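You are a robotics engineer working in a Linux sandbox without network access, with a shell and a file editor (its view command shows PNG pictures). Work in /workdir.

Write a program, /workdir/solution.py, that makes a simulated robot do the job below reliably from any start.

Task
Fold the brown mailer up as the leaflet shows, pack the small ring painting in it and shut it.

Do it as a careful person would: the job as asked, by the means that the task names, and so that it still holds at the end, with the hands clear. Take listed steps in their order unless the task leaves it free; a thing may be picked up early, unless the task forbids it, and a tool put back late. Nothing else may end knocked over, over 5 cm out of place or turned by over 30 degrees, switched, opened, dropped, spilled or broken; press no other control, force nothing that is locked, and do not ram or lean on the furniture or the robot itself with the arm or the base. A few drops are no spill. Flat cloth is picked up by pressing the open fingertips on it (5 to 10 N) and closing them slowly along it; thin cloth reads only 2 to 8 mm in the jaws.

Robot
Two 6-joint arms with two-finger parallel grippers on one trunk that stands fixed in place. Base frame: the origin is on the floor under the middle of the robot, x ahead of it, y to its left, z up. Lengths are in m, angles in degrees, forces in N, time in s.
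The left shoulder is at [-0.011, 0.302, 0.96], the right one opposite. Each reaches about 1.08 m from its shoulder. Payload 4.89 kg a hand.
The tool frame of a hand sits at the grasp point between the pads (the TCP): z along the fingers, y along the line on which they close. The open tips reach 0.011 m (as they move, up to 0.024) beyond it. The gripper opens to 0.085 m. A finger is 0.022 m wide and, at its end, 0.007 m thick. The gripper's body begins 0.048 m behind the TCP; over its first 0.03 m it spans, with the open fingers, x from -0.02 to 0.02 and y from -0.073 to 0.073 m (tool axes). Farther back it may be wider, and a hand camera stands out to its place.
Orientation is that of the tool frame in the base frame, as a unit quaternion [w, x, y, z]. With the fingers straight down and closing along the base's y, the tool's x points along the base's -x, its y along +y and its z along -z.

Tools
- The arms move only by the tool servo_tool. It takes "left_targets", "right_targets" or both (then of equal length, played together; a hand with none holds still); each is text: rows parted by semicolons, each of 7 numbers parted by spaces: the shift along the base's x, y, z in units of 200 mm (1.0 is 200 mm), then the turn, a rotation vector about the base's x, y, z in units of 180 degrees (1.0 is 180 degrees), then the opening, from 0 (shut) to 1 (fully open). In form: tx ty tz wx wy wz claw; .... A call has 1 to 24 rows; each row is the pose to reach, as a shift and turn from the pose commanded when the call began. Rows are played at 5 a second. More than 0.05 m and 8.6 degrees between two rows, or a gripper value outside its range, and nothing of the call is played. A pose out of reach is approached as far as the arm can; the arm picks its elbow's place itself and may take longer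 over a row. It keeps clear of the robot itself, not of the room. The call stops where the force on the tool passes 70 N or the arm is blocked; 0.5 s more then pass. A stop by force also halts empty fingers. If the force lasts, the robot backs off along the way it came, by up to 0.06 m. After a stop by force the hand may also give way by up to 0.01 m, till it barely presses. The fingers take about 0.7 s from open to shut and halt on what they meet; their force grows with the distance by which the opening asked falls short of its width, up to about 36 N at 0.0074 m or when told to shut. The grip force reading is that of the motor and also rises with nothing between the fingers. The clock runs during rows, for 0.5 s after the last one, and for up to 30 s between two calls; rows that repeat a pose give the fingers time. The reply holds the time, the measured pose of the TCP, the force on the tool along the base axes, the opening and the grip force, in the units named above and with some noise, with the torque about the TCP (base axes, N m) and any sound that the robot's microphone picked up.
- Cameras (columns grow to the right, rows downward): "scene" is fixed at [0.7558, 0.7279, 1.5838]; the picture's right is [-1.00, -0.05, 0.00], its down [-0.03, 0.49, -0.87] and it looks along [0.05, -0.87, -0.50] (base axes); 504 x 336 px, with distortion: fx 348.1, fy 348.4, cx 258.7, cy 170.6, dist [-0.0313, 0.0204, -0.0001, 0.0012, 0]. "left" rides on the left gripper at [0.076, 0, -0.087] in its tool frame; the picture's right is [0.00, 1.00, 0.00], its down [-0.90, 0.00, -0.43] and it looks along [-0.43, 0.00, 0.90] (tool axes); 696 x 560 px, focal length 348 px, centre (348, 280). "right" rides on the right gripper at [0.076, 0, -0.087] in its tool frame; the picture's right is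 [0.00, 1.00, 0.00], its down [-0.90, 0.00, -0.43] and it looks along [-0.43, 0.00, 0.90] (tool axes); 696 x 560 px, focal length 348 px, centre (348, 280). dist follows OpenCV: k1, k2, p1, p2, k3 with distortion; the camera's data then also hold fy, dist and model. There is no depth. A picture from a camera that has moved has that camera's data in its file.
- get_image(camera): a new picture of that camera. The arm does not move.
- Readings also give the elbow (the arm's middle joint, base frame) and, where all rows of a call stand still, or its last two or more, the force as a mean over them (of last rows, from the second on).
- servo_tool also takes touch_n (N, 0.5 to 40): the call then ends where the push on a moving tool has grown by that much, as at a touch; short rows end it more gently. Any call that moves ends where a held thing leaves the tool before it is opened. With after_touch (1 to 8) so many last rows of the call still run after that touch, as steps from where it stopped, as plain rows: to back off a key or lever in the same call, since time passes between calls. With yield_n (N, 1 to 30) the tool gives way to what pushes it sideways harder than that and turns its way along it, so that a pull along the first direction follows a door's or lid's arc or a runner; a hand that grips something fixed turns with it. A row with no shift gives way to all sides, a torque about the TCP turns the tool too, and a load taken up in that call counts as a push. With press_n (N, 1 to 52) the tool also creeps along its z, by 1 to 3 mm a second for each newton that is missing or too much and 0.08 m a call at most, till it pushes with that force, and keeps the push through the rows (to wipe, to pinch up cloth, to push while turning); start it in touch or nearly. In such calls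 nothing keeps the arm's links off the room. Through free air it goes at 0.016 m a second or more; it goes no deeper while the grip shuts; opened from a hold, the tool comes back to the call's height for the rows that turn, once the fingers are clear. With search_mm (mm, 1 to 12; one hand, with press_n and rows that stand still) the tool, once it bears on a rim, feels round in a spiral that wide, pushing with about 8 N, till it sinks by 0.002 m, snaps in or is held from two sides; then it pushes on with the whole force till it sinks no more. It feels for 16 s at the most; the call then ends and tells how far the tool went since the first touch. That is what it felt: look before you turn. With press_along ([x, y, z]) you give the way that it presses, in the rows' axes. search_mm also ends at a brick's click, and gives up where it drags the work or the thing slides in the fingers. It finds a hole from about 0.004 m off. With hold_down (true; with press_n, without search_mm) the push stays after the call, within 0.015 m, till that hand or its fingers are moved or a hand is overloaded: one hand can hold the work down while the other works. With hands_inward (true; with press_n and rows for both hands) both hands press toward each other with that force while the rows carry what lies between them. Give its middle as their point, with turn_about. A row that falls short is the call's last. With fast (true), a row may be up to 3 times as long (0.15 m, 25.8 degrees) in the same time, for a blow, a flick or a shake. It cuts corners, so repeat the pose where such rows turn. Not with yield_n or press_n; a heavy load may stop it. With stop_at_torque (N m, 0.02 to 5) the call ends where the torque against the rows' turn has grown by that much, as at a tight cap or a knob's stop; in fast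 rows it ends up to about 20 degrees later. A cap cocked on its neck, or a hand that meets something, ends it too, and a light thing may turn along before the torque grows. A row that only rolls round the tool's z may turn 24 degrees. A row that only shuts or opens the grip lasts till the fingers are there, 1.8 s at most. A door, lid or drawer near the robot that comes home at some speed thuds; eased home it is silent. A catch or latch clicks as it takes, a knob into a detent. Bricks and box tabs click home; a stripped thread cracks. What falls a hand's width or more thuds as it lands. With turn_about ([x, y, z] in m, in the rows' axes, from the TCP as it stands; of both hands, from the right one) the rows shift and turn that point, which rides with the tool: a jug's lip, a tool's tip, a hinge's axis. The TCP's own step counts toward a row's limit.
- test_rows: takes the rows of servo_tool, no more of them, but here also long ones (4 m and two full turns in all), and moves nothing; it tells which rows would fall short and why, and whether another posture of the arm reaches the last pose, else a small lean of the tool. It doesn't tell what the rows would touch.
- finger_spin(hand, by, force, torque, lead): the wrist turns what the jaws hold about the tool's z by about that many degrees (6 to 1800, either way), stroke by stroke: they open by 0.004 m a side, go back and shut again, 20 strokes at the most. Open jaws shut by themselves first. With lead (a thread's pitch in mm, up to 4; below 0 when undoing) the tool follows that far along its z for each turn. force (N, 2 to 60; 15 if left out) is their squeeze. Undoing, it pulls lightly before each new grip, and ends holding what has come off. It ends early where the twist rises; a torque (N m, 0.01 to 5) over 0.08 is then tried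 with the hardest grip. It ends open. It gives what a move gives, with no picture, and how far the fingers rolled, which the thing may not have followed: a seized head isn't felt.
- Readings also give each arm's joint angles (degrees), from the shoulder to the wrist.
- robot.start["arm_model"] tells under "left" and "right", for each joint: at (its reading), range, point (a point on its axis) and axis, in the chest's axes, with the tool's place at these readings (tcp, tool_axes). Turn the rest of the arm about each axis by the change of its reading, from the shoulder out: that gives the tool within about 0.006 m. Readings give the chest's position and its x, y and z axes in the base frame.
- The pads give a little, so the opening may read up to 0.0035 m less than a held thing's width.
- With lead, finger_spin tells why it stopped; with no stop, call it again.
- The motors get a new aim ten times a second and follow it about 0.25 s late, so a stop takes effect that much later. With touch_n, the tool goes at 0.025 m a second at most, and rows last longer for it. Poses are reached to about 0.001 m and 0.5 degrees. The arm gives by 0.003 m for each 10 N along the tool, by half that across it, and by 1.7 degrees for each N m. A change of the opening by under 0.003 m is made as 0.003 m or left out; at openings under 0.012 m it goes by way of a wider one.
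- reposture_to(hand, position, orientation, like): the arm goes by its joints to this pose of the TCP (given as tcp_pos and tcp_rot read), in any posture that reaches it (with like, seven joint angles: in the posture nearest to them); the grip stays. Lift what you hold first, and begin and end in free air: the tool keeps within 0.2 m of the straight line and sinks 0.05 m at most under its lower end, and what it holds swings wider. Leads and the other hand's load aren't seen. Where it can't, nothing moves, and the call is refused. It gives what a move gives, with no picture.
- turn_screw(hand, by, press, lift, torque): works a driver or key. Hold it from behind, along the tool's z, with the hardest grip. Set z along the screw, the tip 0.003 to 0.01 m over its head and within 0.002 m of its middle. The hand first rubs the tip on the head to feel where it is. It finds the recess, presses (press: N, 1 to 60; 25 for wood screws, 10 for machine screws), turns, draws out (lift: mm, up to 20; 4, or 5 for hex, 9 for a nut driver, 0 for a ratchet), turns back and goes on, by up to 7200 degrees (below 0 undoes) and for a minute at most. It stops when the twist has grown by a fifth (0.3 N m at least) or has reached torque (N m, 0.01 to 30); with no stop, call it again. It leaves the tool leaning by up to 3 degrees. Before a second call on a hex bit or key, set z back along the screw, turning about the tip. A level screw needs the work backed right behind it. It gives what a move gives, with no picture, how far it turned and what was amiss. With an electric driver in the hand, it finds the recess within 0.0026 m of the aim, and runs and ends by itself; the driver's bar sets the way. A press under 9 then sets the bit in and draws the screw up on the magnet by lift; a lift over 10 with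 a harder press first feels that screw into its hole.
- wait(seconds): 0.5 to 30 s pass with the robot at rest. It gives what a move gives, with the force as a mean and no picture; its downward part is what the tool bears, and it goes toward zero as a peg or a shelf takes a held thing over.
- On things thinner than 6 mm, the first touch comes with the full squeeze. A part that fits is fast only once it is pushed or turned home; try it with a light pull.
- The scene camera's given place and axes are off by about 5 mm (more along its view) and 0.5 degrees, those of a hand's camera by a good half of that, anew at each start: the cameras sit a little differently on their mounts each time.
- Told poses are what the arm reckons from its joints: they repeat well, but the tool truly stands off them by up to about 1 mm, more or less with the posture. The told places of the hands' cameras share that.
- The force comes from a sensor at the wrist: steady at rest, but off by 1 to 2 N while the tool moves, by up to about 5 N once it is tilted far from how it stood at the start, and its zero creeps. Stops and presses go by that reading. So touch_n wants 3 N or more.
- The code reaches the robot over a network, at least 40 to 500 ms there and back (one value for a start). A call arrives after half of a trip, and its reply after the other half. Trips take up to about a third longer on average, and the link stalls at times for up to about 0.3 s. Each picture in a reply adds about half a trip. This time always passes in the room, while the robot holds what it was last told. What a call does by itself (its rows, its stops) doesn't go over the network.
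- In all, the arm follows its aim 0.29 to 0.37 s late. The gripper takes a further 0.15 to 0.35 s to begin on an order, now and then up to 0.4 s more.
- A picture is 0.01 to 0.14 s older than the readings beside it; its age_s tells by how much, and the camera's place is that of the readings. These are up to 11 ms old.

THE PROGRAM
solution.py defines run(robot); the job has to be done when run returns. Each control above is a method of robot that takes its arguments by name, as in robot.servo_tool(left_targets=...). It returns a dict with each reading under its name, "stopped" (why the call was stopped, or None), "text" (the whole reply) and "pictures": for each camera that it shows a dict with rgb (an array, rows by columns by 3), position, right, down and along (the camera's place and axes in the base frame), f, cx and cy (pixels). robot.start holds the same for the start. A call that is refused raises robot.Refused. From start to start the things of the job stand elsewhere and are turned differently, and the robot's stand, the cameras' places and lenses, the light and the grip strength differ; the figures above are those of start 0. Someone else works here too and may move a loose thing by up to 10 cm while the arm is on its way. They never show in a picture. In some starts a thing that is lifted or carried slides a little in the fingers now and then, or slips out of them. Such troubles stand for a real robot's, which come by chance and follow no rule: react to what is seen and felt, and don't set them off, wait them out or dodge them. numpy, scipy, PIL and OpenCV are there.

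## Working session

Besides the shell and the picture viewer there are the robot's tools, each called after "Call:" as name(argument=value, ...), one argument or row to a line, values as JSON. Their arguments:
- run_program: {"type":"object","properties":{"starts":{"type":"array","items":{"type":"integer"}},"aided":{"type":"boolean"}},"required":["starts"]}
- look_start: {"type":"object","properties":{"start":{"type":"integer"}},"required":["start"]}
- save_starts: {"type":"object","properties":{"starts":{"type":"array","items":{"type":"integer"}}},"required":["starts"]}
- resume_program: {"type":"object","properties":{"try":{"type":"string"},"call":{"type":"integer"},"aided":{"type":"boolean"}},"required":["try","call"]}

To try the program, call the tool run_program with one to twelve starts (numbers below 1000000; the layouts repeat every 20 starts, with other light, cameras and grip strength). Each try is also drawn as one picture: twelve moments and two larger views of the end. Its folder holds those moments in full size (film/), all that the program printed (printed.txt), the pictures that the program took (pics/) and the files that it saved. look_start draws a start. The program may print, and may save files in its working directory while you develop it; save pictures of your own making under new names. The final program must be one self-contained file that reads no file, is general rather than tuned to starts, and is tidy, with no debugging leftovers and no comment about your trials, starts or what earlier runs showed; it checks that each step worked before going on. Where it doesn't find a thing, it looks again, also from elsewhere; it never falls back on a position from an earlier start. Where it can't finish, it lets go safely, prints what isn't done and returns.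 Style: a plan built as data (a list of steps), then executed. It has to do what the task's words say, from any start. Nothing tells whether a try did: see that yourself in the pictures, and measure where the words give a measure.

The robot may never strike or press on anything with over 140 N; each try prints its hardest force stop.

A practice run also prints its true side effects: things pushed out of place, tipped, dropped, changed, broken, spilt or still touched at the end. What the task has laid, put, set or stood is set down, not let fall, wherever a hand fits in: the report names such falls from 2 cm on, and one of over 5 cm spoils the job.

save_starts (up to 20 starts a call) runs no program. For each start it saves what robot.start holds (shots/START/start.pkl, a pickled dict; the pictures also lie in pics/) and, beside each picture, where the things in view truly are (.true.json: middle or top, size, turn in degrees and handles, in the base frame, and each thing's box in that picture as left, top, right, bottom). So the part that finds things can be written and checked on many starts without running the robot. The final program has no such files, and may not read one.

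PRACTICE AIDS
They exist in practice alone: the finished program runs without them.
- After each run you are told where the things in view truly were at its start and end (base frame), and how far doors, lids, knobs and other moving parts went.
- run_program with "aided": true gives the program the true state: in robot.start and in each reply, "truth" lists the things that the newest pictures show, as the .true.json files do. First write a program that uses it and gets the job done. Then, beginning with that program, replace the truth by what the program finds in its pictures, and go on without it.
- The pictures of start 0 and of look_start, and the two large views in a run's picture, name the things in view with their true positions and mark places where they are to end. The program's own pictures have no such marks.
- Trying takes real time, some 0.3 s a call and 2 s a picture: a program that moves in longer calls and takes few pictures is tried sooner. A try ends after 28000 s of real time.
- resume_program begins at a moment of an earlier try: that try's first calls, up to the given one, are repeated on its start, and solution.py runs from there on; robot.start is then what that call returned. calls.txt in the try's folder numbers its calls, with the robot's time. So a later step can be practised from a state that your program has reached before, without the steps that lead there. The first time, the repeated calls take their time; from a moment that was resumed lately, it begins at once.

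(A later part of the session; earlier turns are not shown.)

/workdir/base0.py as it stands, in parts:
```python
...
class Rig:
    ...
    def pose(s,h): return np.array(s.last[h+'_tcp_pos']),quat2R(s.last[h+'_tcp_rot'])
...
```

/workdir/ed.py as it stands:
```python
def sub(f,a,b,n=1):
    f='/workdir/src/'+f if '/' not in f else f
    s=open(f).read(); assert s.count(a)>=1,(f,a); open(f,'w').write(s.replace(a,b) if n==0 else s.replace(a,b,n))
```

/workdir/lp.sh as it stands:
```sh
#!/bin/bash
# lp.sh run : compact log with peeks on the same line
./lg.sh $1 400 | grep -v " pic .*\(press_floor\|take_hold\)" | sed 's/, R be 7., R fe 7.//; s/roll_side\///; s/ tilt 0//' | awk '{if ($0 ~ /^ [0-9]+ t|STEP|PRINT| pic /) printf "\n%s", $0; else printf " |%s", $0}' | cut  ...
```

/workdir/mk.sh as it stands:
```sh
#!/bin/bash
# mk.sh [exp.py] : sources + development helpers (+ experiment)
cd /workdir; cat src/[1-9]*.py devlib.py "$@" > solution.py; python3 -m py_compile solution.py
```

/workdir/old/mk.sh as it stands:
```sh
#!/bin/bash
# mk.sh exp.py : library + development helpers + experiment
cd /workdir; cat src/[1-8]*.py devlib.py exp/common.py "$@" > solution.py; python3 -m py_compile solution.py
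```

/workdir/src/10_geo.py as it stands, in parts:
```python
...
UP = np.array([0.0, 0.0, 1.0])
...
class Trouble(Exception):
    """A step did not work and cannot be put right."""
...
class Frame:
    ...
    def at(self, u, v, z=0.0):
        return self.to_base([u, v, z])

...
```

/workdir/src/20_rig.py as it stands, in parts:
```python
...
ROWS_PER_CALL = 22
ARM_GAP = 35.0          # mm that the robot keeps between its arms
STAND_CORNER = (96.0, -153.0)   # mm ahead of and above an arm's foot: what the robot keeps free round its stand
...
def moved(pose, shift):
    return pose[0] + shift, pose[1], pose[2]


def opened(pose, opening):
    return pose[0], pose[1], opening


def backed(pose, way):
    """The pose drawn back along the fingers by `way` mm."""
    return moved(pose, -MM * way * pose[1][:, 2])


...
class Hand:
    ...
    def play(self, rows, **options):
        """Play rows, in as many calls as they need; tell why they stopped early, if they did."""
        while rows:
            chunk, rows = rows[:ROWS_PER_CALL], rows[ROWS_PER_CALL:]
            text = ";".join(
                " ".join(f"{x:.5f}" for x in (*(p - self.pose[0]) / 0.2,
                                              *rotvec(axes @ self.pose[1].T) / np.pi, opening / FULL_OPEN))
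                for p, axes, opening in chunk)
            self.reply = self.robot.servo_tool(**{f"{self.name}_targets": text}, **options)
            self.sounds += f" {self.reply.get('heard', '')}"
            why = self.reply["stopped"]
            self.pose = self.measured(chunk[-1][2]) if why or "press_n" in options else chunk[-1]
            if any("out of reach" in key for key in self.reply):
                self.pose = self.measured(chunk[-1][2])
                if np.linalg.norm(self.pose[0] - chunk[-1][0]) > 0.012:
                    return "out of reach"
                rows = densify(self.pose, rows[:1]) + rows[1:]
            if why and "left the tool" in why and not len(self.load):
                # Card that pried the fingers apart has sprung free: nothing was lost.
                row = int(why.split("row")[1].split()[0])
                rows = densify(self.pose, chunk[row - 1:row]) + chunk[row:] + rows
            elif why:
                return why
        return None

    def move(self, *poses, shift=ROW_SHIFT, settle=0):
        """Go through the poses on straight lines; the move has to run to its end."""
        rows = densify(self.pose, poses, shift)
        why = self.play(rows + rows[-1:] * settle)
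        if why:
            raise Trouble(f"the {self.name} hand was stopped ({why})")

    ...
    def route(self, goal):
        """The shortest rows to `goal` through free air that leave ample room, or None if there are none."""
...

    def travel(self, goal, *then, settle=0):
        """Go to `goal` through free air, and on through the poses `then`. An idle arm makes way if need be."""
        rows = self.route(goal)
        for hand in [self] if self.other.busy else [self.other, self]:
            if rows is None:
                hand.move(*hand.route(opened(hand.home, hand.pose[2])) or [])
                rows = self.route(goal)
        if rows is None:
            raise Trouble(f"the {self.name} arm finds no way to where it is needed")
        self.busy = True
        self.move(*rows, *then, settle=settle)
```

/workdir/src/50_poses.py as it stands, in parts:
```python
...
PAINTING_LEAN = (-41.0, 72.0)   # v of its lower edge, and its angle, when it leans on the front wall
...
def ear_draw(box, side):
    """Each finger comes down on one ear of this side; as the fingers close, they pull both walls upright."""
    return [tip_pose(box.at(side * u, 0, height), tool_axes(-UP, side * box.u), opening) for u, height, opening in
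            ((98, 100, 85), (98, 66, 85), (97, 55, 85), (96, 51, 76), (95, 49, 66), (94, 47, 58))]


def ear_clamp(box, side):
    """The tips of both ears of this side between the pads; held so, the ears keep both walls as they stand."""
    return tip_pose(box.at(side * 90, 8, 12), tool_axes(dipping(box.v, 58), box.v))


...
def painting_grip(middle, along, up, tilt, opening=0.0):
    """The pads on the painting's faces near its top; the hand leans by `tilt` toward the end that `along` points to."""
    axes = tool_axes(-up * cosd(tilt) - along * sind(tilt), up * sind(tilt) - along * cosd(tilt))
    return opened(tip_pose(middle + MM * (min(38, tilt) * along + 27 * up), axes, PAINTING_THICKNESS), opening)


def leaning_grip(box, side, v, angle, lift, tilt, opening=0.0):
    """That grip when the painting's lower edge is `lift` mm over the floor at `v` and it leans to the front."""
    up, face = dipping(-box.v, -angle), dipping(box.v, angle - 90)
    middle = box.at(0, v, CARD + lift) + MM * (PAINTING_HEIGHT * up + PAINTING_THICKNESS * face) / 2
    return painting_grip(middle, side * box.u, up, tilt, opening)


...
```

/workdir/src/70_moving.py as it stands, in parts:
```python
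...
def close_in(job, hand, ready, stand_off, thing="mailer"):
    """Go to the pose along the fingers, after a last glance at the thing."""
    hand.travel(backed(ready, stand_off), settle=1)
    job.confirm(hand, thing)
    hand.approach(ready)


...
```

```bash
cd /workdir && cat src/60_job.py src/70_moving.py
```

```text
# ---------------------------------------------------------------- what the robot knows

class Job:
    """The hands, and what the right hand's camera has shown of the mailer, the painting and the counter."""

    def __init__(self, robot):
        self.robot, self.room = robot, Room()
        self.left, self.right = Hand(robot, "left", self.room), Hand(robot, "right", self.room)
        self.left.other, self.right.other = self.right, self.left
        self.box, self.folds = None, {}
        self.painting, self.packed = None, None
        self.ground, self.first_views, self.height_felt = None, None, False
        self.stations = {}

    @property
    def edge(self):
        return self.room.edge

    def note_mailer(self, state):
        self.box, self.folds = frame_of(state), {name: state[name] for name in PANELS if name in state}
        self.room.things["mailer"] = self.box.to_base(card_points(self.folds))

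    def note_painting(self, state):
        self.painting = state
        self.room.things["painting"] = PAINTING.rim(state)[0][::3]

    def picture(self, hand):
        return View(self.robot.get_image(camera=hand.name)["pictures"][hand.name], hand)

    def view_of(self, target, azimuth=-90, span=430):
        """A picture of the target, from as near to this azimuth (from the counter's edge) as the arm gets."""
        for turn, slant, more in sorted(itertools.product(range(-120, 121, 15), (18, 30, 42), (0, 100, 200)),
                                        key=lambda option: abs(option[0]) + 3 * option[1] + option[2]):
            pose = vantage(target, self.edge.yaw + azimuth + turn, slant, span + more)
            if self.right.room_at([pose], self.left.joints, in_air=True) > 5 and self.right.route(pose):
                self.right.travel(pose, settle=1)
                self.left.busy = self.right.busy = False
                return self.picture(self.right)
        raise Trouble("the right hand's camera cannot get a view")

    def recognise(self, view, hoped):
        """The mailer's state in the picture, with or without the folds `hoped` for; None if it does not show."""
        return None

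    def look(self, hoped=None):
        """Find the mailer anew, from elsewhere and farther off if need be."""
        middle = self.room.things["mailer"].mean(axis=0)
        for azimuth, span in ((-90, 430), (-45, 430), (-135, 430), (-90, 560)):
            state = self.recognise(self.view_of(middle, azimuth, span), hoped or {})
            if state:
                return self.note_mailer(state)
        raise Trouble("the mailer is not to be seen")

    def look_for_painting(self):
        """Find the painting in its holder, near where it was seen or else along the counter."""
        spots = [self.edge.at(along, 150) + MM * self.edge.to_local(self.box.origin)[0] * self.edge.u
                 for along in (-350, 350, -550, 550)]
        for spot in spots:
            for _ in range(2):
                spot = frame_of(self.painting).at(0, 0, 40) if self.painting else spot
                self.painting, share = find_painting([self.view_of(spot, azimuth, 380) for azimuth in (-90, 0)],
                                                     self.edge)
                if share > 0.25:
                    return self.note_painting(self.painting)
                if share < 0.1:
                    self.painting = None
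                    break
        raise Trouble("the painting is not to be seen")

    def confirm(self, hand, thing="mailer"):
        """Glance at the mailer before a hand closes in: it has to lie where it was seen."""
        return None


# ---------------------------------------------------------------- finding things and moving the mailer about

WORK_DEPTH = 70.0   # mm from the counter's edge to the mailer's middle: a finger then fits under its near side
PRESSED_TIP = 2.2   # mm above the counter that a fingertip reads when it presses on the flat card
SPOTS = [("front", (45, -88)), ("front", (116, -85)), ("base", (182, -28)), ("base", (182, 28)),
         ("back", (120, 86)), ("lid", (103, 190)), ("flap", (45, 256)), ("flap", (0, 256))]


def glimpse_blank(job):
    """The first sight of the blank and the counter's edge; the hand turns and tips till it has both."""
    hand, view = job.right, View(job.robot.start["pictures"]["right"], job.right)
    start = hand.pose
    for tip, turn in ((0, 0), (20, 0), (20, 45), (20, -45), (35, 0), (0, 0)):
        if tip or turn or hand.pose is not start:
            hand.move((start[0], turning(UP, turn) @ turning([0, -1, 0], tip) @ start[1], FULL_OPEN), settle=1)
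            view = job.picture(hand)
        hand.brown = card_tint(view)
        state, share = find_blank(view)
        job.room.edge = find_counter_edge([view], MM * state["z"], job.left.arm.base) if share > 0.6 else None
        if job.edge:
            return job.note_mailer(state)
    raise Trouble("no flat mailer is to be seen on the counter")


def adjust_camera(job, height=None):
    """Correct the camera's mount so that all first views agree on the blank, at this height if it is known."""
    views, state = job.first_views
    spreads = dict(x=20, y=20, yaw=5, **({"z": 20} if height is None else {}))
    state, share = MAILER.fit([(view, card_evidence(view, job.edge)) for view in views],
                              state if height is None else {**state, "z": height / MM}, spreads, job.right.mount)
    if share < 0.7:
        raise Trouble("the pictures disagree on where the mailer lies")
    above = [view for view in views if job.edge.to_local(view.told_place)[1] > -30] or views
    edge = find_counter_edge(above, MM * state["z"], job.left.arm.base, job.edge) or job.edge
    job.room.edge = Frame([*edge.origin[:2], MM * state["z"]], edge.yaw)
    job.first_views = views, state


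def survey(job):
    """Look the counter over, from several sides."""
    job.right.mount[:] = 0
    if job.box is None:
        glimpse_blank(job)
    else:
        job.look()
    middle = job.box.to_base(BLANK_MIDDLE)
    views = [job.view_of(middle + MM * along * job.edge.u, azimuth)
             for along, azimuth in ((0, 0), (200, -90), (-220, -90), (0, -180))]
    job.first_views = views, state_of(job.box, {})
    adjust_camera(job)
    job.note_mailer(job.first_views[1])
    job.ground = Ground(job.edge, *job.first_views)
    job.painting, share = find_painting(views, job.edge)
    if share > 0.25:
        job.note_painting(job.painting)
    else:
        job.look_for_painting()


def close_in(job, hand, ready, stand_off, thing="mailer"):
    """Go to the pose along the fingers, after a last glance at the thing."""
    hand.travel(backed(ready, stand_off), settle=1)
    job.confirm(hand, thing)
    hand.approach(ready)


def shut_on(hand, thickness):
    hand.grip(0)
    if abs(hand.width - thickness) > 0.5 + thickness / 4:
        raise Trouble(f"the {hand.name} hand's fingers did not find what they were to hold")


def take_hold(job, hand, pose, opening, stand_off, thing="mailer"):
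    close_in(job, hand, opened(pose, opening), stand_off, thing)
    shut_on(hand, CARD if thing == "mailer" else PAINTING_THICKNESS)


def let_go(hand, opening, way):
    """Open the fingers and draw them back."""
    hand.grip(opening)
    hand.move(backed(hand.pose, way))


def press_floor(job, above, force):
    """The right hand's shut fingers go to the card and press; `above` gives their pose for a height."""
    hand = job.right
    hand.travel(above(150), settle=1)
    job.confirm(hand)
    hand.move(above(75))
    hand.approach(above(14))
    hand.touch(above(-6), 5)
    hand.press(force, hold=True)
    if hand.force[2] < force / 2 or abs(job.box.to_local(hand.tip)[2] - CARD) > 9:
        raise Trouble("the right hand did not come to bear on the card")


def drag_blank(job):
    """Press on the flat blank and draw it to the counter's edge. The press also tells the counter's height."""
    hand, box = job.right, job.box
    station = job.edge.to_local(folding_station(job).to_base(BLANK_MIDDLE))[0]
    way = min((job.edge.at(station + along, WORK_DEPTH) - box.to_base(BLANK_MIDDLE) for along in range(-120, 161, 20)),
              key=lambda way: np.linalg.norm(way) / MM / 4 + crowding(
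                  job, [Frame(box.origin + part * way, box.yaw) for part in np.linspace(0, 1, 8)]))
    spot = max(itertools.product((-40, 0, 40), (0, 30, 90)), key=lambda spot: -abs(job.edge.to_local(
        box.at(*spot) + way)[1] - WORK_DEPTH) - abs(spot[0]) - abs(spot[1] - 30))
    axes = max((tool_axes(dipping(job.edge.v, pitch), heading(job.edge.yaw + side))
                for pitch in (90, 80) for side in (-90, -45, -135, 0)),
               key=lambda axes: min(AMPLE_ROOM, hand.room_at(
                   [tip_pose(box.at(*spot, height), axes) for height in (150, 0)], job.left.joints)))
    press_floor(job, lambda height: tip_pose(box.at(*spot, height), axes), 17)
    height = hand.tip[2]
    hand.press(17, moved(hand.pose, 1.1 * way), hold=True)
    height = min(height, hand.tip[2]) - MM * PRESSED_TIP
    hand.rise(20)
    if not job.height_felt:
        adjust_camera(job, height)
        job.height_felt = True
    job.note_mailer(state_of(Frame([*(box.origin + way)[:2], job.edge.origin[2]], box.yaw), job.folds))
    hand.move(moved(hand.pose, 0.07 * UP))


def crowding(job, frames, folds=None):
    """A cost for how near the mailer comes to other things in these places."""
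    points = card_points(job.folds if folds is None else folds)
    short = [max(0.0, 25 - job.ground.gap(frame.to_base(points))) for frame in frames]
    return 5 * (max(short) + np.mean(short))


def course(job, goal, turn, middle, via=None):
    """The mailer's places on its way to the goal. It turns about its point `middle`: at `via`, or as it goes."""
    stops = [(job.box.to_base(middle), 0)] + ([] if via is None else [(via, 0), (via, turn)])
    stops += [(goal.to_base(middle), turn)]
    frames = [job.box]
    for (first, turned), (last, to_turn) in zip(stops, stops[1:]):
        count = int(np.ceil(max(np.linalg.norm(last - first) / 0.02, abs(to_turn - turned) / 7)))
        frames += [Frame(first + part * (last - first), job.box.yaw + turned + part * (to_turn - turned)).shifted(
            -middle[0], -middle[1]) for part in np.arange(1, count + 1) / max(count, 1)]
    return frames


def blank_grips(job, frames):
    """Ways for the left hand to pinch the overhanging blank, each with its poses for as long as it overhangs."""
    for (panel, (u, v)), side, way, camera in itertools.product(SPOTS, (1, -1), range(0, 360, 15), (1, -1)):
        overhanging = itertools.takewhile(lambda frame: job.edge.to_local(frame.at(side * u, v))[1] < -22
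                                          and abs(wrap(frame.yaw + way - job.edge.yaw - 90)) < 55, frames)
        yield [pinch(frame, panel, {}, (side * u, v), way, camera, lift=0.7) for frame in overhanging]


def wall_grips(job, frames):
    """Ways for the right hand to carry the box along by its front wall."""
    for (u, way), camera in itertools.product(((0, 90), (20, 110), (-20, 70)), (1, -1)):
        yield [pinch(frame, "front", job.folds, (u, -84), way, camera, lift=0.5) for frame in frames]


def clear_of_card(job, pose):
    centres = pose[0] + MM * GRIPPER_BALLS[:, :3] @ pose[1].T
    return (distance.cdist(centres, job.room.things["mailer"]).min(axis=1) / MM - GRIPPER_BALLS[:, 3]).min() > 14


def stroke(job, goal):
    """Slide the mailer toward the goal, as far as one grip takes it."""
    flat = job.folds.get("front", 0) < 45
    hand, grips, middle, stand_off = ((job.left, blank_grips, BLANK_MIDDLE, 80) if flat else
                                      (job.right, wall_grips, np.zeros(3), 55))
    turn, along = wrap(goal.yaw - job.box.yaw), job.edge.to_local(goal.to_base(middle))[0]
    vias = [None] + [job.edge.at(along + u, depth) for u in range(-120, 161, 20)
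                     for depth in ([WORK_DEPTH] if flat else [WORK_DEPTH, 50, 130])]
    courses = [course(job, goal, way, middle, via) for via in vias for way in (turn, turn - np.sign(turn) * 360)]
    for frames in sorted(courses, key=lambda frames: 3 * len(frames) + crowding(job, frames))[:12]:
        best = (0, -np.inf, None)
        for poses in sorted((poses for poses in grips(job, frames) if poses[1:] and clear_of_card(job, poses[0])),
                            key=len, reverse=True):
            if len(poses) < best[0] or best[:2] >= (len(poses), AMPLE_ROOM):
                break
            rooms = np.minimum.accumulate([
                min(AMPLE_ROOM, hand.room_at([backed(pose, stand_off), pose, poses[i - (i > 0)]], hand.other.joints))
                for i, pose in enumerate(poses)])
            count = int((rooms > 4).sum())
            best = max(best, (count, rooms[count - 1], poses[:count]), key=lambda option: option[:2])
        if best[0] >= min(4, len(frames)):
            take_hold(job, hand, best[2][0], 32, stand_off)
            hand.move(*best[2][1:])
            job.note_mailer(state_of(frames[best[0] - 1], job.folds))
            return let_go(hand, 30, stand_off)
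    raise Trouble("no grip is found that would move the mailer on")


def bring(job, goal):
    """Slide the mailer about till it is seen at the goal."""
    for _ in range(8):
        miss = job.edge.to_local(job.box.origin) - job.edge.to_local(goal.origin)
        if abs(miss[0]) < 20 and abs(miss[1]) < 8 and abs(wrap(job.box.yaw - goal.yaw)) < 4:
            return
        if not job.folds and job.edge.to_local(job.box.to_base(BLANK_MIDDLE))[1] > WORK_DEPTH + 30:
            drag_blank(job)
        else:
            stroke(job, goal)
        job.look()
    raise Trouble("the mailer does not get to where it is needed")


def room_for(job, tasks):
    """The least room that the tasks leave: each is a hand, its poses, and the pose of the other hand meanwhile."""
    room = AMPLE_ROOM + 6
    for hand, poses, other in tasks:
        beside = None if other is None else hand.other.arm.solve(other)
        room = min(room, hand.room_at(poses, beside))
    return room


def folding_station(job, side=1):
    """Where the tray is folded: at the counter's edge, with this side toward the robot."""
    def station(along, side):
        return Frame(job.edge.at(along, WORK_DEPTH), job.edge.yaw - 90 * side)

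    def merit(along):
        box = station(along, 1)
        tasks = [(job.left, [backed(ear_pinch(box, wall, angle), way) for angle, way in
                             ((0, 70), (0, 0), (70, 0), (WALL_OVERFOLD, 0), (86, 60))], None) for wall in ENDS]
        for near in (1, -1):
            box = station(along, near)
            hold = floor_hold(box, near, CARD)
            tasks += [(job.right, [floor_hold(box, near, 150), hold], None),
                      (job.left, [ear_push(box, near, end, 90) for end in (1, -1)], hold),
                      (job.left, side_raise(box, near)[::6] + side_roll(box, near, (45, 90)), hold)]
        clamp = ear_clamp(box, 1)
        tasks += [(job.right, [backed(clamp, 70), clamp], None),
                  (job.left, ear_draw(box, -1)[::5] + side_squeeze(box, -1)[:1], clamp)]
        return (10 * room_for(job, tasks) - crowding(job, [station(along, 1)], {})
                - crowding(job, [Frame(box.origin, yaw) for yaw in range(0, 360, 20)], UPRIGHT) / 3)

    if "folding" not in job.stations:
        here = job.edge.to_local(job.box.origin)[0]
        job.stations["folding"] = max(here + np.arange(-300, 301, 20), key=lambda u: merit(u) - abs(u - here) / 20)
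    return station(job.stations["folding"], side)


def turned_station(job):
    return folding_station(job, -1)


def closing_station(job):
    """Where the box is packed and shut: there both hands reach its lid, and the painting can be brought in."""
    def merit(box):
        flap = [flap_pinch(box, 0, 0), flap_pinch(box, -18, 104)]
        tasks = [(job.right, flap, None), (job.left, [backed(tray_hold(box), 60), tray_hold(box)], None),
                 (job.right, lid_tuck(box)[::2], None)]
        for side in (1, -1):
            holder, hold = job.left if side > 0 else job.right, lid_hold(box, side)
            tasks += [(holder, [backed(hold, 80), hold], None),
                      (holder.other, [wing_push(box, side, 0, 50), wing_push(box, side, WING_OVERFOLD)], hold)]
        room = room_for(job, tasks)
        if room > 0:
            room = min(room, laying_side(job, box)[0], standing_side(job, box, hand, tilt)[0])
        return (10 * room - crowding(job, [box]) - abs(wrap(box.yaw - job.edge.yaw - 60)) / 3
                + job.edge.to_local(box.origin)[1])

    if "closing" not in job.stations:
        hand, tilt, _ = painting_pick(job)
        places = itertools.product(range(-120, 211, 30), (WORK_DEPTH, 50), range(30, 91, 15))
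        job.stations["closing"] = max((Frame(job.edge.at(job.stations["folding"] + along, depth), job.edge.yaw + turn)
                                       for along, depth, turn in places), key=merit)
    return job.stations["closing"]
```

```bash
cd /workdir && cat src/80_skills.py src/90_plan.py; cat exp/log.py exp/aid.py exp/x.py
```

```text
# ---------------------------------------------------------------- folding, packing and shutting

def fold_wall(job, wall):
    """The left hand takes the wall by its ear, bends it well past upright and eases it back."""
    hand, box, start = job.left, job.box, job.folds.get(wall, 0.0)
    take_hold(job, hand, ear_pinch(box, wall, start), 36, 70)
    hand.move(*[ear_pinch(box, wall, angle) for angle in np.linspace(start, WALL_OVERFOLD, 20)[1:]])
    hand.dwell()
    hand.move(*[ear_pinch(box, wall, angle) for angle in np.linspace(WALL_OVERFOLD, 90, 9)[1:]])
    hand.grip(25)
    hand.move(backed(hand.pose, 60), moved(backed(hand.pose, 60), 0.05 * box.u))


def hold_floor(job, side):
    box = job.box
    press_floor(job, lambda height: floor_hold(box, side, height), 20)


def leave_floor(job):
    job.right.rise(15)
    job.right.move(moved(job.right.pose, 0.13 * UP))


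def fold_ears(job, side):
    """The right hand holds the floor down; the left one sweeps both ears of this side into the box."""
    hand, box = job.left, job.box
    outward = MM * side * box.u
    hold_floor(job, side)
    for end in (1, -1):
        start = ear_push(box, side, end, 0, gap=16)
        arc = [ear_push(box, side, end, angle) for angle in np.linspace(0, EAR_OVERFOLD, 14)]
        hand.travel(moved(start, 60 * outward), start, *arc)
        hand.dwell()
        hand.move(moved(arc[-1], 125 * outward))
    hand.move(moved(hand.pose, 50 * outward))
    leave_floor(job)


def hold_walls(job, side):
    """Walls that lean outward would lift their ears into the side wall's way.

    So the left hand draws the walls upright by the near ears, and the right hand clamps the far ones.
    """
    hand = job.left
    above, ready, *draw = ear_draw(job.box, side)
    hand.travel(above)
    close_in(job, job.right, opened(ear_clamp(job.box, -side), 46), 75)
    hand.approach(ready)
    for pose in draw:
        hand.move(pose, shift=0.006, settle=1)
    shut_on(job.right, CARD)
    hand.move(moved(hand.pose, 0.06 * UP))


def roll_side(job, side):
    """The left hand raises the side wall, rolls it over the ears and presses its tabs into the floor."""
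    hand, box = job.left, job.box
    first = job.folds.get(("inner", -side), 0) < 45
    (hold_walls if first else hold_floor)(job, side)
    ready, *raising = side_raise(box, side)
    hand.travel(ready, settle=3)
    hand.move(*raising)
    hand.move(*side_roll(box, side, range(0, 61, 6)))
    hand.move(*side_roll(box, side, range(66, 91, 6)))
    hand.move(side_pose(box, side, 95, 17, 90, 45), shift=0.008)
    hand.sounds = ""
    hand.move(*side_squeeze(box, side), settle=1)
    hand.grip(30)
    hand.move(side_pose(box, side, 105, 70, 90, 30), side_pose(box, side, 87, 66, 90), settle=3)
    hand.touch(side_pose(box, side, 87, 50, 90), 5)
    hand.press(22)
    hand.rise(30)
    hand.move(side_pose(box, side, 230, 100, 70))
    if first:
        let_go(job.right, 30, 90)
    else:
        leave_floor(job)


def painting_pick(job):
    """The hand, tilt and pose with which the painting is best taken from its holder."""
    frame = frame_of(job.painting)

    def option(hand, end, tilt, skew):
        pose = painting_grip(frame.at(0, 0, PAINTING_HEIGHT / 2), heading(frame.yaw + end + skew), UP, tilt)
        room = hand.room_at([backed(pose, 70), pose, moved(pose, 0.06 * UP)])
        return (3 * min(room, AMPLE_ROOM) - abs(skew) - abs(tilt - 40) / 8 - 2 * (hand is job.left),
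                room, hand, tilt, pose)

    _, room, *pick = max((option(*choice) for choice in itertools.product(
        (job.right, job.left), (0, 180), range(20, 81, 10), range(-24, 25, 4))), key=lambda found: found[0])
    if room < 1:
        raise Trouble("the painting is out of reach")
    return pick


def standing_side(job, box, hand, tilt):
    """The room, and the side from which this hand best stands the painting in the box."""
    return max((min(AMPLE_ROOM + 6, hand.room_at([leaning_grip(box, side, *PAINTING_LEAN, lift, tilt)
                                                  for lift in (90, 0)])), side) for side in (1, -1))


def laying_poses(box, side):
    """The right hand takes the leaning painting from above and draws its foot to the back wall."""
    return [leaning_grip(box, side, v, angle, lift, 0)
            for v, angle, lift in ((*PAINTING_LEAN, 0), (-38, 72, 4), (0, 60, 4), (44, 45, 4), (44, 45, -4))]


def laying_side(job, box):
    """The room, and the side that the right hand's camera is best turned away from, to lay the painting down."""
    return max((min(AMPLE_ROOM + 6, job.right.room_at(laying_poses(box, side) + painting_descent(box, side)[::3])), side)
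               for side in (1, -1))


def stand_painting(job):
    """Take the painting from its holder and stand it in the box, leaning on the front wall."""
    job.look_for_painting()
    box = job.box
    hand, tilt, grip = painting_pick(job)
    side = standing_side(job, box, hand, tilt)[1]
    take_hold(job, hand, grip, 50, 70, "painting")
    corners = (job.room.things.pop("painting")[::6] - grip[0]) @ grip[1] / MM
    hand.load = np.c_[corners, np.full(len(corners), 6.0)]
    hand.move(moved(grip, 0.03 * UP), shift=0.01)
    hand.move(moved(grip, 0.06 * UP))
    hand.travel(painting_grip(box.at(0, -35, 120), side * box.u, UP, tilt),
                leaning_grip(box, side, *PAINTING_LEAN, 25, tilt))
    hand.touch(leaning_grip(box, side, *PAINTING_LEAN, -4, tilt), 3)
    hand.load = hand.load[:0]
    let_go(hand, 34, 90)
    if hand is job.left:
        hand.move(moved(hand.pose, -0.12 * job.edge.v))


def lay_painting(job):
    """Lay the leaning painting flat on the box's floor."""
    hand, box = job.right, job.box
    side = laying_side(job, box)[1]
    grip, *carry, down = laying_poses(box, side)
    take_hold(job, hand, grip, 36, 70, "painting")
    hand.move(*carry, shift=0.02)
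    hand.touch(down, 3)
    for pose in painting_descent(box, side):
        hand.move(pose, settle=1)
    clear = moved(hand.pose, -0.006 * box.v)
    hand.move(clear, moved(clear, 0.12 * UP))


def fold_wing(job, side):
    """One hand holds the lid while the other sweeps this wing in."""
    box = job.box
    holder, pusher = (job.left, job.right) if side > 0 else (job.right, job.left)
    start = wing_push(box, side, 0, gap=12)
    beside = moved(start, 0.045 * side * box.u)
    pusher.travel(moved(beside, -0.07 * box.v))
    take_hold(job, holder, lid_hold(box, side), 40, 80)
    pusher.move(beside, start, *[wing_push(box, side, angle) for angle in np.linspace(0, WING_OVERFOLD, 14)])
    pusher.dwell()
    out = wing_push(box, side, 75, gap=25)
    pusher.move(wing_push(box, side, 110), wing_push(box, side, 75), out, moved(out, 0.06 * side * box.u))
    let_go(holder, 40, 80)
    job.left.move(moved(job.left.pose, -0.1 * job.edge.v))


def fold_flap(job):
    """The left hand holds the tray while the right one bends the flap over the lid's edge."""
    hand, box = job.right, job.box
    hand.travel(backed(opened(flap_pinch(box, 0, 0), 36), 70))
    take_hold(job, job.left, tray_hold(box), 24, 60)
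    take_hold(job, hand, flap_pinch(box, 0, 0), 36, 70)
    hand.move(*[flap_pinch(box, -18 * min(1, 1.5 * part), 104 * part) for part in np.arange(1, 15) / 14], settle=6)
    hand.move(flap_pinch(box, -9, 80), flap_pinch(box, 0, 58))
    let_go(hand, 30, 60)
    let_go(job.left, 24, 60)
    job.left.move(moved(job.left.pose, -0.1 * box.u))


def shut_lid(job):
    """Tuck the flap in behind the front wall and press the lid home."""
    hand, box = job.right, job.box
    ready, first, *rest = lid_tuck(box)
    hand.travel(ready, settle=1)
    job.confirm(hand)
    hand.approach(first)
    for pose in rest:
        hand.move(pose, shift=0.012, settle=1)
    hand.touch(moved(one_finger(box, roof_points(box, 90, 90)[0], -1, 90, 70), -0.004 * UP), 8)
    hand.press(15)
    hand.rise(8)
    hand.move(moved(hand.pose, 0.08 * UP))


# ---------------------------------------------------------------- the plan

# `folds` are the angles that the mailer's panels have to show once the step is done.
Step = namedtuple("Step", "name station action arguments folds", defaults=(None, None, (), {}))


def ears(side):
    return {("front ear", side): 80.0, ("back ear", side): 80.0}


def side_wall(side):
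    return {(name, side): 90.0 for name in ("outer", "top", "inner", "front ear", "back ear")} | UPRIGHT


PLAN = [
    Step("find the mailer and the painting", None, survey),
    Step("draw the blank to the counter's edge", None, drag_blank),
    Step("fold the front wall up", folding_station, fold_wall, ("front",), {"front": 82.0}),
    Step("fold the back wall up", folding_station, fold_wall, ("back",), {"back": 80.0}),
    Step("fold the first two ears in", folding_station, fold_ears, (1,), ears(1)),
    Step("fold the other two ears in", turned_station, fold_ears, (-1,), ears(-1)),
    Step("roll the first side wall over and lock it", turned_station, roll_side, (-1,), side_wall(-1)),
    Step("roll the other side wall over and lock it", folding_station, roll_side, (1,), side_wall(1)),
    Step("stand the painting in the box", closing_station, stand_painting),
    Step("lay the painting flat", None, lay_painting),
    Step("fold one wing of the lid in", closing_station, fold_wing, (1,), {("wing", 1): 84.0}),
    Step("fold the other wing in", closing_station, fold_wing, (-1,), {("wing", -1): 84.0}),
    Step("fold the flap", closing_station, fold_flap, (), {"flap": 55.0}),
    Step("shut the lid", closing_station, shut_lid, (), {"lid": 90.0, "flap": 90.0}),
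]
TRIES = 3


def withdraw(job):
    """Set down what is carried, let go, and draw both hands back."""
    for hand in (job.left, job.right):
        if len(hand.load):
            hand.touch(moved(hand.pose, -0.25 * UP), 5)
            hand.load = hand.load[:0]
        hand.pose = hand.measured(hand.pose[2])
        hand.grip(min(FULL_OPEN, hand.width + 20))
        hand.play(densify(hand.pose, [backed(hand.pose, 80)]))


def carry_out(job, step):
    """Do the step and see that it worked, trying again if it did not; tell whether it is done."""
    for attempt in range(TRIES):
        try:
            if attempt:
                withdraw(job)
                if job.ground:
                    job.look(step.folds)
            if step.station:
                bring(job, step.station(job))
            step.action(job, *step.arguments)
            if step.action is not survey:
                job.look(step.folds)
            wrong = [name for name, angle in step.folds.items() if abs(job.folds.get(name, 0) - angle) > 14]
            if wrong:
                raise Trouble(f"not folded: {wrong}")
            return True
        except (Trouble, job.robot.Refused) as trouble:
            print(f"{step.name}: {trouble}")
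    return False


def run(robot):
    job = Job(robot)
    for number, step in enumerate(PLAN):
        if not carry_out(job, step):
            withdraw(job)
            print("Not done: " + "; ".join(left.name for left in PLAN[number:]))
            return
    print("The mailer is folded, packed and shut.")

# ---- development: logging
ONLY[:]=[]
NAMES={'front':'front wall','back':'back wall','lid':'lid','flap':'tuck flap'}
for _s,_n in ((1,'right'),(-1,'left')):
    for _a,_b in (('front ear','front ear'),('back ear','back ear'),('outer','outer wall'),('top','wall top'),('inner','inner wall'),('wing','lid wing')): NAMES[_a,_s]=_n+' '+_b
def truefolds(r):
    T=things(r); return {k:T['brown mailer '+n]['now'] for k,n in NAMES.items() if 'brown mailer '+n in T}
DEV=dict(step='',n=0,truth=None,calls=0)
def note(*a):
    with open('log.txt','a') as f: print(*a,file=f)
def keep_state(job):
    return dict(box=job.box,folds=dict(job.folds),painting=job.painting,packed=job.packed,edge=job.room.edge,things=dict(job.room.things),ground=job.ground,stations=dict(job.stations),felt=job.height_felt)
def plain(x):
    if isinstance(x,Frame): return ('Frame',x.origin,x.yaw)
    if isinstance(x,Ground): return ('Ground',x.edge.origin,x.edge.yaw,x.gaps)
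    if isinstance(x,dict): return {k:plain(v) for k,v in x.items()}
    return x
def unplain(x):
    if isinstance(x,tuple) and x and isinstance(x[0],str) and x[0]=='Frame': return Frame(*x[1:])
    if isinstance(x,tuple) and x and isinstance(x[0],str) and x[0]=='Ground':
        g=Ground.__new__(Ground); g.edge=Frame(*x[1:3]); g.gaps=x[3]; return g
    if isinstance(x,dict): return {k:unplain(v) for k,v in x.items()}
    return x
def _picture(job,hand):
    import sys
    r=job.robot.get_image(camera=hand.name); pic=r['pictures'][hand.name]; DEV['truth']=r; DEV['calls']+=1
    f=sys._getframe(1); tag=f.f_code.co_name; tag=f.f_back.f_code.co_name if tag=='view_of' else tag
    st=keep_state(job); st.pop('ground'); st.pop('things')
    e=dict(pic=dict(pic),truth=r.get('truth'),hand=hand.name,tag=tag,step=DEV['step'],mount=hand.mount.copy(),brown=job.right.brown,state=plain(st),t=max(h.reply['t'] for h in (job.left,job.right)),
           L={k:v for k,v in job.left.reply.items() if k.startswith('left_')},R={k:v for k,v in job.right.reply.items() if k.startswith('right_')})
    pickle.dump(e,open('p%03d.pkl'%DEV['n'],'wb')); 
    T=things(r) if r.get('truth') else {}
    note(' pic %d %s %s'%(DEV['n'],hand.name,tag),angles(r) if T and tag=='look' else '',[T['small ring painting'].get(k) for k in ('centre','yaw','tilt')] if 'small ring painting' in T and 'painting' in str(DEV['step']) else ''); DEV['n']+=1
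    return View(pic,hand)
Job.picture=_picture
class Spy:
    def __init__(s,robot): s.robot=robot; s.start=robot.start; s.Refused=robot.Refused; s.get_image=robot.get_image; s.wait=robot.wait; s.test_rows=robot.test_rows; s.job=None
    def servo_tool(s,**kw):
        import sys
        r=s.robot.servo_tool(**kw); DEV['calls']+=1; n='left' if 'left_targets' in kw else 'right'; f=sys._getframe(1); names=[]
        while f and len(names)<5: names.append(f.f_code.co_name+(':%d'%f.f_lineno if len(names)>=1 else '')); f=f.f_back
        names=[x for x in names if not x.startswith(('play','_carry','carry_out','run'))]
        h=getattr(s.job,n); old=h.reply; h.reply=r; b=s.job.box; F=h.force; t=h.tip; w=h.width; h.reply=old
        extra={k:v for k,v in r.items() if ('reach' in k or not k.startswith(('left','right','chest'))) and k not in('text','t','truth','pictures','stopped')}
        note('  %d t%.0f %s'%(DEV['calls'],r['t'],n[0]),'/'.join(x.split(':')[0] for x in names[:3][::-1]),b.to_local(t).round(1) if b else '','w%.1f'%w,(F@b.axes).round(1) if b else '',' '.join((k[:22]+':'+str(v)[:90*('reach' in k or 'heard' in k)]) for k,v in extra.items()),(r['stopped'] or '')[:70]*(not extra))
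        if any(p in x for p in DEV.get('peek',()) for x in names):
            T={}
            for c in DEV.get('cams',('right',)): T.update(things(s.robot.get_image(camera=c))); DEV['calls']+=1
            q={'truth':list(T.values())}; note('      ',angles(q).split('([')[0],'box %s %.1f tilt %s'%(b.to_local(truebox(q).origin)[:2].round(1),wrap(truebox(q).yaw-b.yaw),T['brown mailer'].get('tilt')) if 'brown mailer' in T else '',
                 (b.to_local(T['small ring painting']['centre']).round(0),T['small ring painting']['tilt']) if 'small ring painting' in T and 'painting' in DEV['step'][1] else '')
        return r
_carry_out=carry_out
def carry_out(job,step):
    i=PLAN.index(step); DEV['step']=(i,step.name); note('STEP',i,step.name,'calls',DEV['calls'])
    pickle.dump(dict(state=plain(keep_state(job)),calls=DEV['calls'],n=DEV['n'],hands={h.name:dict(pose=h.pose,home=h.home,mount=h.mount,brown=h.brown) for h in (job.left,job.right)},
                     model={k:job.robot.start[k] for k in ('arm_model','chest position')}),open('step%02d.pkl'%i,'wb'))
    if i>=DEV.get('stop',99): return True
    return _carry_out(job,step)
_print=print
def print(*a,**k):
    _print(*a,**k)
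    if 'file' not in k: note('PRINT',*a)
_Job_init=Job.__init__
def _init(job,robot):
    spy=Spy(robot); spy.job=job
    if 'resume' in DEV:
        S=pickle.load(open('/workdir/runs/%s/step%02d.pkl'%DEV['resume'],'rb')); r=robot.wait(seconds=0.5); spy.start={**r,**S['model']}
    _Job_init(job,spy)
    if 'resume' in DEV:
        s=unplain(S['state']); job.box,job.folds,job.painting,job.packed,job.room.edge,job.room.things,job.ground,job.stations,job.height_felt=[s[k] for k in ('box','folds','painting','packed','edge','things','ground','stations','felt')]
        for h in (job.left,job.right): h.__dict__.update(S['hands'][h.name])
        DEV['calls']=S['calls']+1; DEV['n']=S['n']
        global carry_out
        inner=carry_out; carry_out=lambda job,step: True if PLAN.index(step)<DEV['resume'][1] else inner(job,step)
Job.__init__=_init

# ---- development: the truth in place of sight
def _recognise(job,view,hoped):
    r=DEV['truth']
    if 'brown mailer' not in things(r): return None
    b=truebox(r); return state_of(Frame([*b.origin[:2],job.edge.origin[2]],b.yaw),{**job.folds,**hoped,**truefolds(r)})
def confirm(job,hand,thing='mailer'):
    job.picture(hand); r=DEV['truth']; T=things(r)
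    if thing=='mailer' and 'brown mailer' in T:
        b=truebox(r); d=job.box.to_local(b.origin)
        if np.hypot(*d[:2])>5: raise Trouble('the mailer has moved %s'%d.round())
    if thing=='painting' and 'small ring painting' in T and 'painting' in job.room.things:
        d=frame_of(job.painting).to_local(T['small ring painting']['centre'])
        if np.hypot(*d[:2])>7: raise Trouble('the painting has moved %s'%d.round())
Job.recognise=_recognise; Job.confirm=confirm
TRIES=1
DEV.update(resume=('081_start10',6),peek=('hold_walls',),cams=('right','left'))
```

```bash
cd /workdir && cat > /tmp/e.py <<'EOF'
from ed import sub
sub('src/20_rig.py','''    def travel(self, goal, *then, settle=0):
        """Go to `goal` through free air, and on through the poses `then`. An idle arm makes way if need be."""
        rows = self.route(goal)
        for hand in [self] if self.other.busy else [self.other, self]:
            if rows is None:
                hand.move(*hand.route(opened(hand.home, hand.pose[2])) or [])
                rows = self.route(goal)
        if rows is None:
            raise Trouble(f"the {self.name} arm finds no way to where it is needed")
        self.busy = True
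        self.move(*rows, *then, settle=settle)
''','''    def travel(self, goal, settle=0):
        """Go to `goal` through free air. If the way is barred, an idle arm and then this one go home first."""
        self.busy = True
        for hand in [None, self] if self.other.busy else [None, self.other, self]:
            if hand:
                hand.play(hand.route(opened(hand.home, hand.pose[2])))
            rows = self.route(goal)
            why = self.play(rows + rows[-1:] * settle) if rows else OUT_OF_REACH
            if why is None:
                return
            if why != OUT_OF_REACH:
                raise Trouble(f"the {self.name} hand was stopped ({why})")
        raise Trouble(f"the {self.name} arm finds no way to where it is needed")
''')
sub('src/20_rig.py','''            if any("out of reach" in key for key in self.reply):''','''            if any(OUT_OF_REACH in key for key in self.reply):''')
sub('src/20_rig.py','''                    return "out of reach"''','''                    return OUT_OF_REACH''')
sub('src/20_rig.py','''ARM_GAP = 35.0 ''','''OUT_OF_REACH = "out of reach"
ARM_GAP = 35.0 ''')
sub('src/80_skills.py','''        hand.travel(moved(start, 60 * outward), start, *arc)
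''','''        hand.travel(moved(start, 60 * outward))
        hand.move(start, *arc)
''')
sub('src/80_skills.py','''    hand.travel(painting_grip(box.at(0, -35, 120), side * box.u, UP, tilt),
                leaning_grip(box, side, *PAINTING_LEAN, 25, tilt))
''','''    hand.travel(painting_grip(box.at(0, -35, 120), side * box.u, UP, tilt))
    hand.move(leaning_grip(box, side, *PAINTING_LEAN, 25, tilt))
''')
sub('src/80_skills.py','''    hand = job.left
    above, ready, *draw = ear_draw(job.box, side)
    hand.travel(above)
    close_in(job, job.right, opened(ear_clamp(job.box, -side), 46), 75)
''','''    hand, clamp = job.left, opened(ear_clamp(job.box, -side), 46)
    above, ready, *draw = ear_draw(job.box, side)
    job.right.travel(backed(clamp, 75))
    hand.travel(above)
    close_in(job, job.right, clamp, 75)
''')
EOF
cp /tmp/e.py e_.py && ./py e_.py && grep -n "travel(" src/*.py | head -30 && ./mk.sh exp/log.py exp/aid.py exp/x.py
```

```text
src/20_rig.py:307:    def travel(self, goal, settle=0):
src/60_job.py:38:                self.right.travel(pose, settle=1)
src/70_moving.py:64:    hand.travel(backed(ready, stand_off), settle=1)
src/70_moving.py:89:    hand.travel(above(150), settle=1)
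src/80_skills.py:34:        hand.travel(moved(start, 60 * outward))
src/80_skills.py:49:    job.right.travel(backed(clamp, 75))
src/80_skills.py:50:    hand.travel(above)
src/80_skills.py:65:    hand.travel(ready, settle=3)
src/80_skills.py:130:    hand.travel(painting_grip(box.at(0, -35, 120), side * box.u, UP, tilt))
src/80_skills.py:159:    pusher.travel(moved(beside, -0.07 * box.v))
src/80_skills.py:172:    hand.travel(backed(opened(flap_pinch(box, 0, 0), 36), 70))
src/80_skills.py:186:    hand.travel(ready, settle=1)
```

Call:
resume_program(
  try="081_start10",
  call=109,
  aided=true,
)

```text
start 10: the program ran to its end; ended at 677 s after 205 calls; force stops 0; side effects: none; picture: runs/084_start10/film.png
truly, at the start (base frame, m): brown mailer middle [0.827, -0.442, 0.913], turned 135.0 degrees; small ring painting middle [1.006, -0.042, 0.967], turned -121.0 degrees; brown mailer inside top [0.824, -0.445, 0.914], turned 135.0 degrees; brown mailer right lid wing middle [0.631, -0.496, 0.913], turned to 0.0 degrees (shut 90.0, open 0.0); brown mailer right back ear middle [0.683, -0.421, 0.913], turned to -0.0 degrees (shut 90.0, open 0.0); brown mailer right inner wall middle [0.7, -0.316, 0.913], turned to 0.0 degrees (shut 90.0, open 0.0); brown mailer right wall top middle [0.721, -0.337, 0.913], turned to -0.0 degrees (shut 90.0, open 0.0); brown mailer right outer wall middle [0.742, -0.358, 0.913], turned to -0.0 degrees (shut 90.0, open 0.0); brown mailer lid middle [0.704, -0.566, 0.913], turned to 0.0 degrees (shut 90.0, open 0.0); brown mailer tuck flap middle [0.646, -0.625, 0.912], turned to 0.0 degrees (shut 90.0, open 0.0); brown mailer back wall middle [0.765, -0.505, 0.913], turned to -0.1 degrees (shut 90.0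, open 0.0); brown mailer right front ear middle [0.806, -0.298, 0.913], turned to -0.0 degrees (shut 90.0, open 0.0); brown mailer left lid wing middle [0.775, -0.639, 0.913], turned to 0.0 degrees (shut 90.0, open 0.0); grey wiping cloth middle [0.483, -0.763, 0.912], its own corners [[0.277, -0.78, 0.912], [0.491, -0.963, 0.912], [0.679, -0.75, 0.912], [0.465, -0.567, 0.912]], 100% lying open
truly, at the end (base frame, m): brown mailer middle [0.611, -0.363, 0.912], turned -61.0 degrees; small ring painting middle [0.623, -0.361, 0.922], turned -61.0 degrees; brown mailer inside top [0.615, -0.361, 0.914], turned -61.0 degrees; brown mailer left wall top middle [0.567, -0.284, 0.965], turned to 92.2 degrees (shut 90.0, open 0.0); brown mailer left outer wall middle [0.566, -0.281, 0.939], turned to 89.5 degrees (shut 90.0, open 0.0); brown mailer left inner wall middle [0.569, -0.287, 0.939], turned to 87.0 degrees (shut 90.0, open 0.0); brown mailer left lid wing middle [0.57, -0.291, 0.944], turned to 88.8 degrees (shut 90.0, open 0.0); brown mailer front wall middle [0.557, -0.393, 0.939], turned to 89.1 degrees (shut 90.0, open 0.0); brown mailer lid middle [0.611, -0.363, 0.963], turned to 90.8 degrees (shut 90.0, open 0.0); brown mailer tuck flap middle [0.56, -0.391, 0.938], turned to 88.7 degrees (shut 90.0, open 0.0); brown mailer back wall middle [0.664, -0.333, 0.939], turned to 91.4 degrees (shut 90.0, open 0.0); brown mailer right lid wing middle [0.65, -0.435, 0.944], turned to 88.8 degrees (shut 90.0, open 0.0); brown mailer right wall top middle [0.655, -0.442, 0.965], turned to 92.2 degrees (shut 90.0, open 0.0); brown mailer right front ear middle [0.624, -0.459, 0.938], turned to 89.5 degrees (shut 90.0, open 0.0); brown mailer right inner wall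 middle [0.653, -0.438, 0.939], turned to 87.1 degrees (shut 90.0, open 0.0); brown mailer right outer wall middle [0.657, -0.445, 0.939], turned to 89.5 degrees (shut 90.0, open 0.0)
truly, parts that move: brown mailer right lid wing turns from 90 (shut) to 0 (open) degrees: 0 at the start, 0 to 145.7 on the way, 88.8 at the end; brown mailer right back ear turns from 90 (shut) to 0 (open) degrees: -0 at the start, -0 to 90.8 on the way, 89.5 at the end; brown mailer right inner wall turns from 90 (shut) to 0 (open) degrees: 0 at the start, -0.4 to 109.2 on the way, 87.1 at the end; brown mailer right wall top turns from 90 (shut) to 0 (open) degrees: -0 at the start, -0.3 to 99.5 on the way, 92.2 at the end; brown mailer right outer wall turns from 90 (shut) to 0 (open) degrees: -0 at the start, -1 to 90.4 on the way, 89.5 at the end; brown mailer lid turns from 90 (shut) to 0 (open) degrees: 0 at the start, -11.7 to 90.8 on the way, 90.8 at the end; brown mailer tuck flap turns from 90 (shut) to 0 (open) degrees: 0 at the start, 0 to 124.9 on the way, 88.7 at the end; brown mailer back wall turns from 90 (shut) to 0 (open) degrees: -0.1 at the start, -0.1 to 91.5 on the way, 91.4 at the end
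The mailer is folded, packed and shut.
```

```bash
cd /workdir && ./lp.sh 084_start10 230 | head -48; echo 'TRIES=2' > exp/x.py; ./mk.sh exp/log.py exp/aid.py exp/x.py
```

```text
STEP 6 roll the first side wall over and lock it calls 110
 111 t264 r hold_walls/travel [89.7 -33.9 77.5] w46.3 [0.4 1.9 -0.8]  | back 73, front 78, L fe 82, R be 82, R fe 80 box [0.1 -0. ] 0.0 
 114 t268 l hold_walls/travel [-96.8 0.6 99.8] w85.2 [-0.4 -0.2 0. ]  | front 78, L be 80, L fe 82, R be 82, R fe 80 box [0. -0.2] 0.0 
 117 t270 r hold_walls/close_in/travel [89.7 -33.9 77.5] w46.3 [0.6 1.8 -0.8]  | front 78, L be 80, L fe 82, R be 82, R fe 80 box [0. -0.2] 0.0 
 121 t275 r close_in/approach/touch [89.8 5.9 13.6] w46.3 [0.6 1.8 -0.6]  | back 73, front 78, L be 80, L fe 82, R be 82, R fe 80 box [0.1 -0. ] 0.0 
 124 t277 l hold_walls/approach/touch [-97. 0.9 65.6] w85.2 [0.3 -0.4 -0.2]  | back 73, front 78, L be 80, L fe 82, R be 82, R fe 80 box [0.1 -0. ] 0.0 
 127 t279 l hold_walls/move [-95.9 1. 55.9] w85.7 [-0.1 -0.6 2.5]  | back 75, front 78, L be 83, L fe 82, R be 82, R fe 80 box [-0.1 -0.2] 0.1 tilt 1 
 130 t282 l hold_walls/move [-95.1 0.8 52.3] w74.9 [0.2 -0.2 5.9]  | back 84, front 85, L be 84, L fe 84, R be 82, R fe 80 box [-0.1 -0.2] 0.1 tilt 2 
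 133 t284 l hold_walls/move [-94.1 0.6 50.7] w65.3 [-1.6 0.2 5.4]  | back 88, front 90, L be 85, L fe 84, R be 82, R fe 80 box [0.1 -0. ] 0.0 tilt 1 
 136 t286 l hold_walls/move [-93.2 0.8 49.6] w58.8 [-1.5 -0.2 7. ]  | back 89, front 91, L be 87, L fe 87, R be 82, R fe 80 box [0.1 -0. ] 0.0 tilt 2 
 139 t289 r hold_walls/shut_on/grip [89.2 7.5 11.6] w3.1 [-0.4 2.3 -0.4]  | back 89, front 91, L be 86, L fe 85, R be 90, R fe 90 box [0.2 -0.2] -0.0 tilt 1 
 142 t291 l hold_walls/move [-92.8 0.8 106.9] w58.3 [-0.1 0.1 0.3]  | back 89, front 91, L be 80, L fe 82, R be 90, R fe 90 box [0.2 -0.4] 0.1 
 145 t297 l travel [-228.9 -6.9 14.4] w0.0 [-1. -0.3 2.9] 
 146 t300 l travel [-229.2 -7.2 -20.1] w0.0 [-0.9 -0. 2.4] 
 147 t304 l move [-98.5 -7.3 70.8] w66.7 [-3.1 -0.3 1. ] 
 148 t307 l move [-71.8 -7.3 52. ] w53.5 [-0. 0.8 2.6] 
 149 t309 l move [-72.2 -7. 38.7] w43.9 [0.8 0.1 2.8] 
 150 t311 l move [-71.8 -7.8 17.2] w44.4 [1.7 0.4 1.3] 
 151 t315 l move [-90.7 -7.1 9.5] w9.1 [3.1 0.5 -0.2] 
 152 t317 l grip [-92.4 -7.2 10.2] w30.5 [1.5 0.1 -0.3] 
 153 t319 l move [-86.4 -7.2 65.8] w0.0 [-0.2 -0.1 0.1] 
 154 t321 l touch [-86.5 -6.9 57.4] w0.0 [0. -0.1 1.1] heard:click, click stop 1 (left: 
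 155 t323 l press [-86. -6.4 55.3] w0.0 [0.3 1.1 15.8] 
 156 t324 l rise/move [-86.7 -7.4 72.6] w0.0 [-0.4 -0.3 -0.5] 
 157 t326 l move [-230. -8. 99.9] w0.0 [0.3 -0.1 0.5] 
 158 t328 r let_go/grip [89.5 6.8 11.5] w30.0 [0.4 1.7 -1. ] 
 159 t329 r let_go/move [89.6 -41.5 87.9] w30.0 [0.3 2. -0.5] 
 pic 21 right look back 88, front 90, L be 90, L fe 90, L inner 87, L outer 90, L top 92, R be 83, R fe 81 ([0.688, -0.299, 0.912], -45.0, 0) 
STEP 7 roll the other side wall over and lock it calls 161
 162 t339 r th/close_in/travel [-12.8 -42.9 135.5] w32.4 [-0.5 0.8 0.2] 
 163 t341 r th/close_in/travel [-0.4 -62. 79.6] w32.4 [-0.6 -0. 0.1] 
 165 t345 r close_in/approach/touch [-0.3 -62.4 25. ] w32.4 [-0.6 0.4 0.5] 
 166 t347 r th/shut_on/grip [-0.3 -62.4 24.2] w2.9 [-0.7 0.3 0.4] 
 167 t352 r bring/stroke/move [-31.5 54.2 23.6] w2.9 [-1.4 -0.6 0.6] 
 168 t354 r bring/stroke/move [-3.6 61.6 24. ] w2.9 [-1.3 0.5 0. ] 
 169 t356 r stroke/let_go/grip [0.1 -61. 24.6] w30.0 [0.9 -0.2 -0.3] 
 170 t357 r stroke/let_go/move [0.2 -60.9 79.2] w30.0 [1.1 -0.2 -0.6] 
 pic 23 right look back 88, front 90, L inner 87, L top 92, R be 82, R fe 81 ([0.687, -0.297, 0.912], 135.0, 0) 
 173 t365 r hold_floor/press_floor/travel [-15.4 -3.4 191.5] w0.0 [0.8 -0.7 0.6] 
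 174 t367 r hold_floor/press_floor/travel [-37.4 -9.1 149.1] w0.0 [0.6 -0.8 0.9] 
 176 t369 r hold_floor/press_floor/move [-37.8 -9.4 74.2] w0.0 [0.4 -1. 0. ] 
 177 t372 r press_floor/approach/touch [-37.9 -9.1 13.4] w0.0 [0.6 -1.3 0.8] 
 178 t373 r hold_floor/press_floor/touch [-38.4 -9.3 6.5] w0.0 [0.6 -1.1 1.5] stop 1 (righ: 
 179 t375 r hold_floor/press_floor/press [-38.4 -9.2 6. ] w0.0 [3. 1.6 16.5] 
 180 t381 l travel [227.5 -6. 3. ] w0.0 [0.6 -0.1 1.7] 
 181 t383 l travel [230.8 -8.1 -20.2] w0.0 [0.7 0.4 2.5] 
 182 t388 l move [99.7 -7.8 71.6] w66.0 [2.8 -0.1 0.8] 
```

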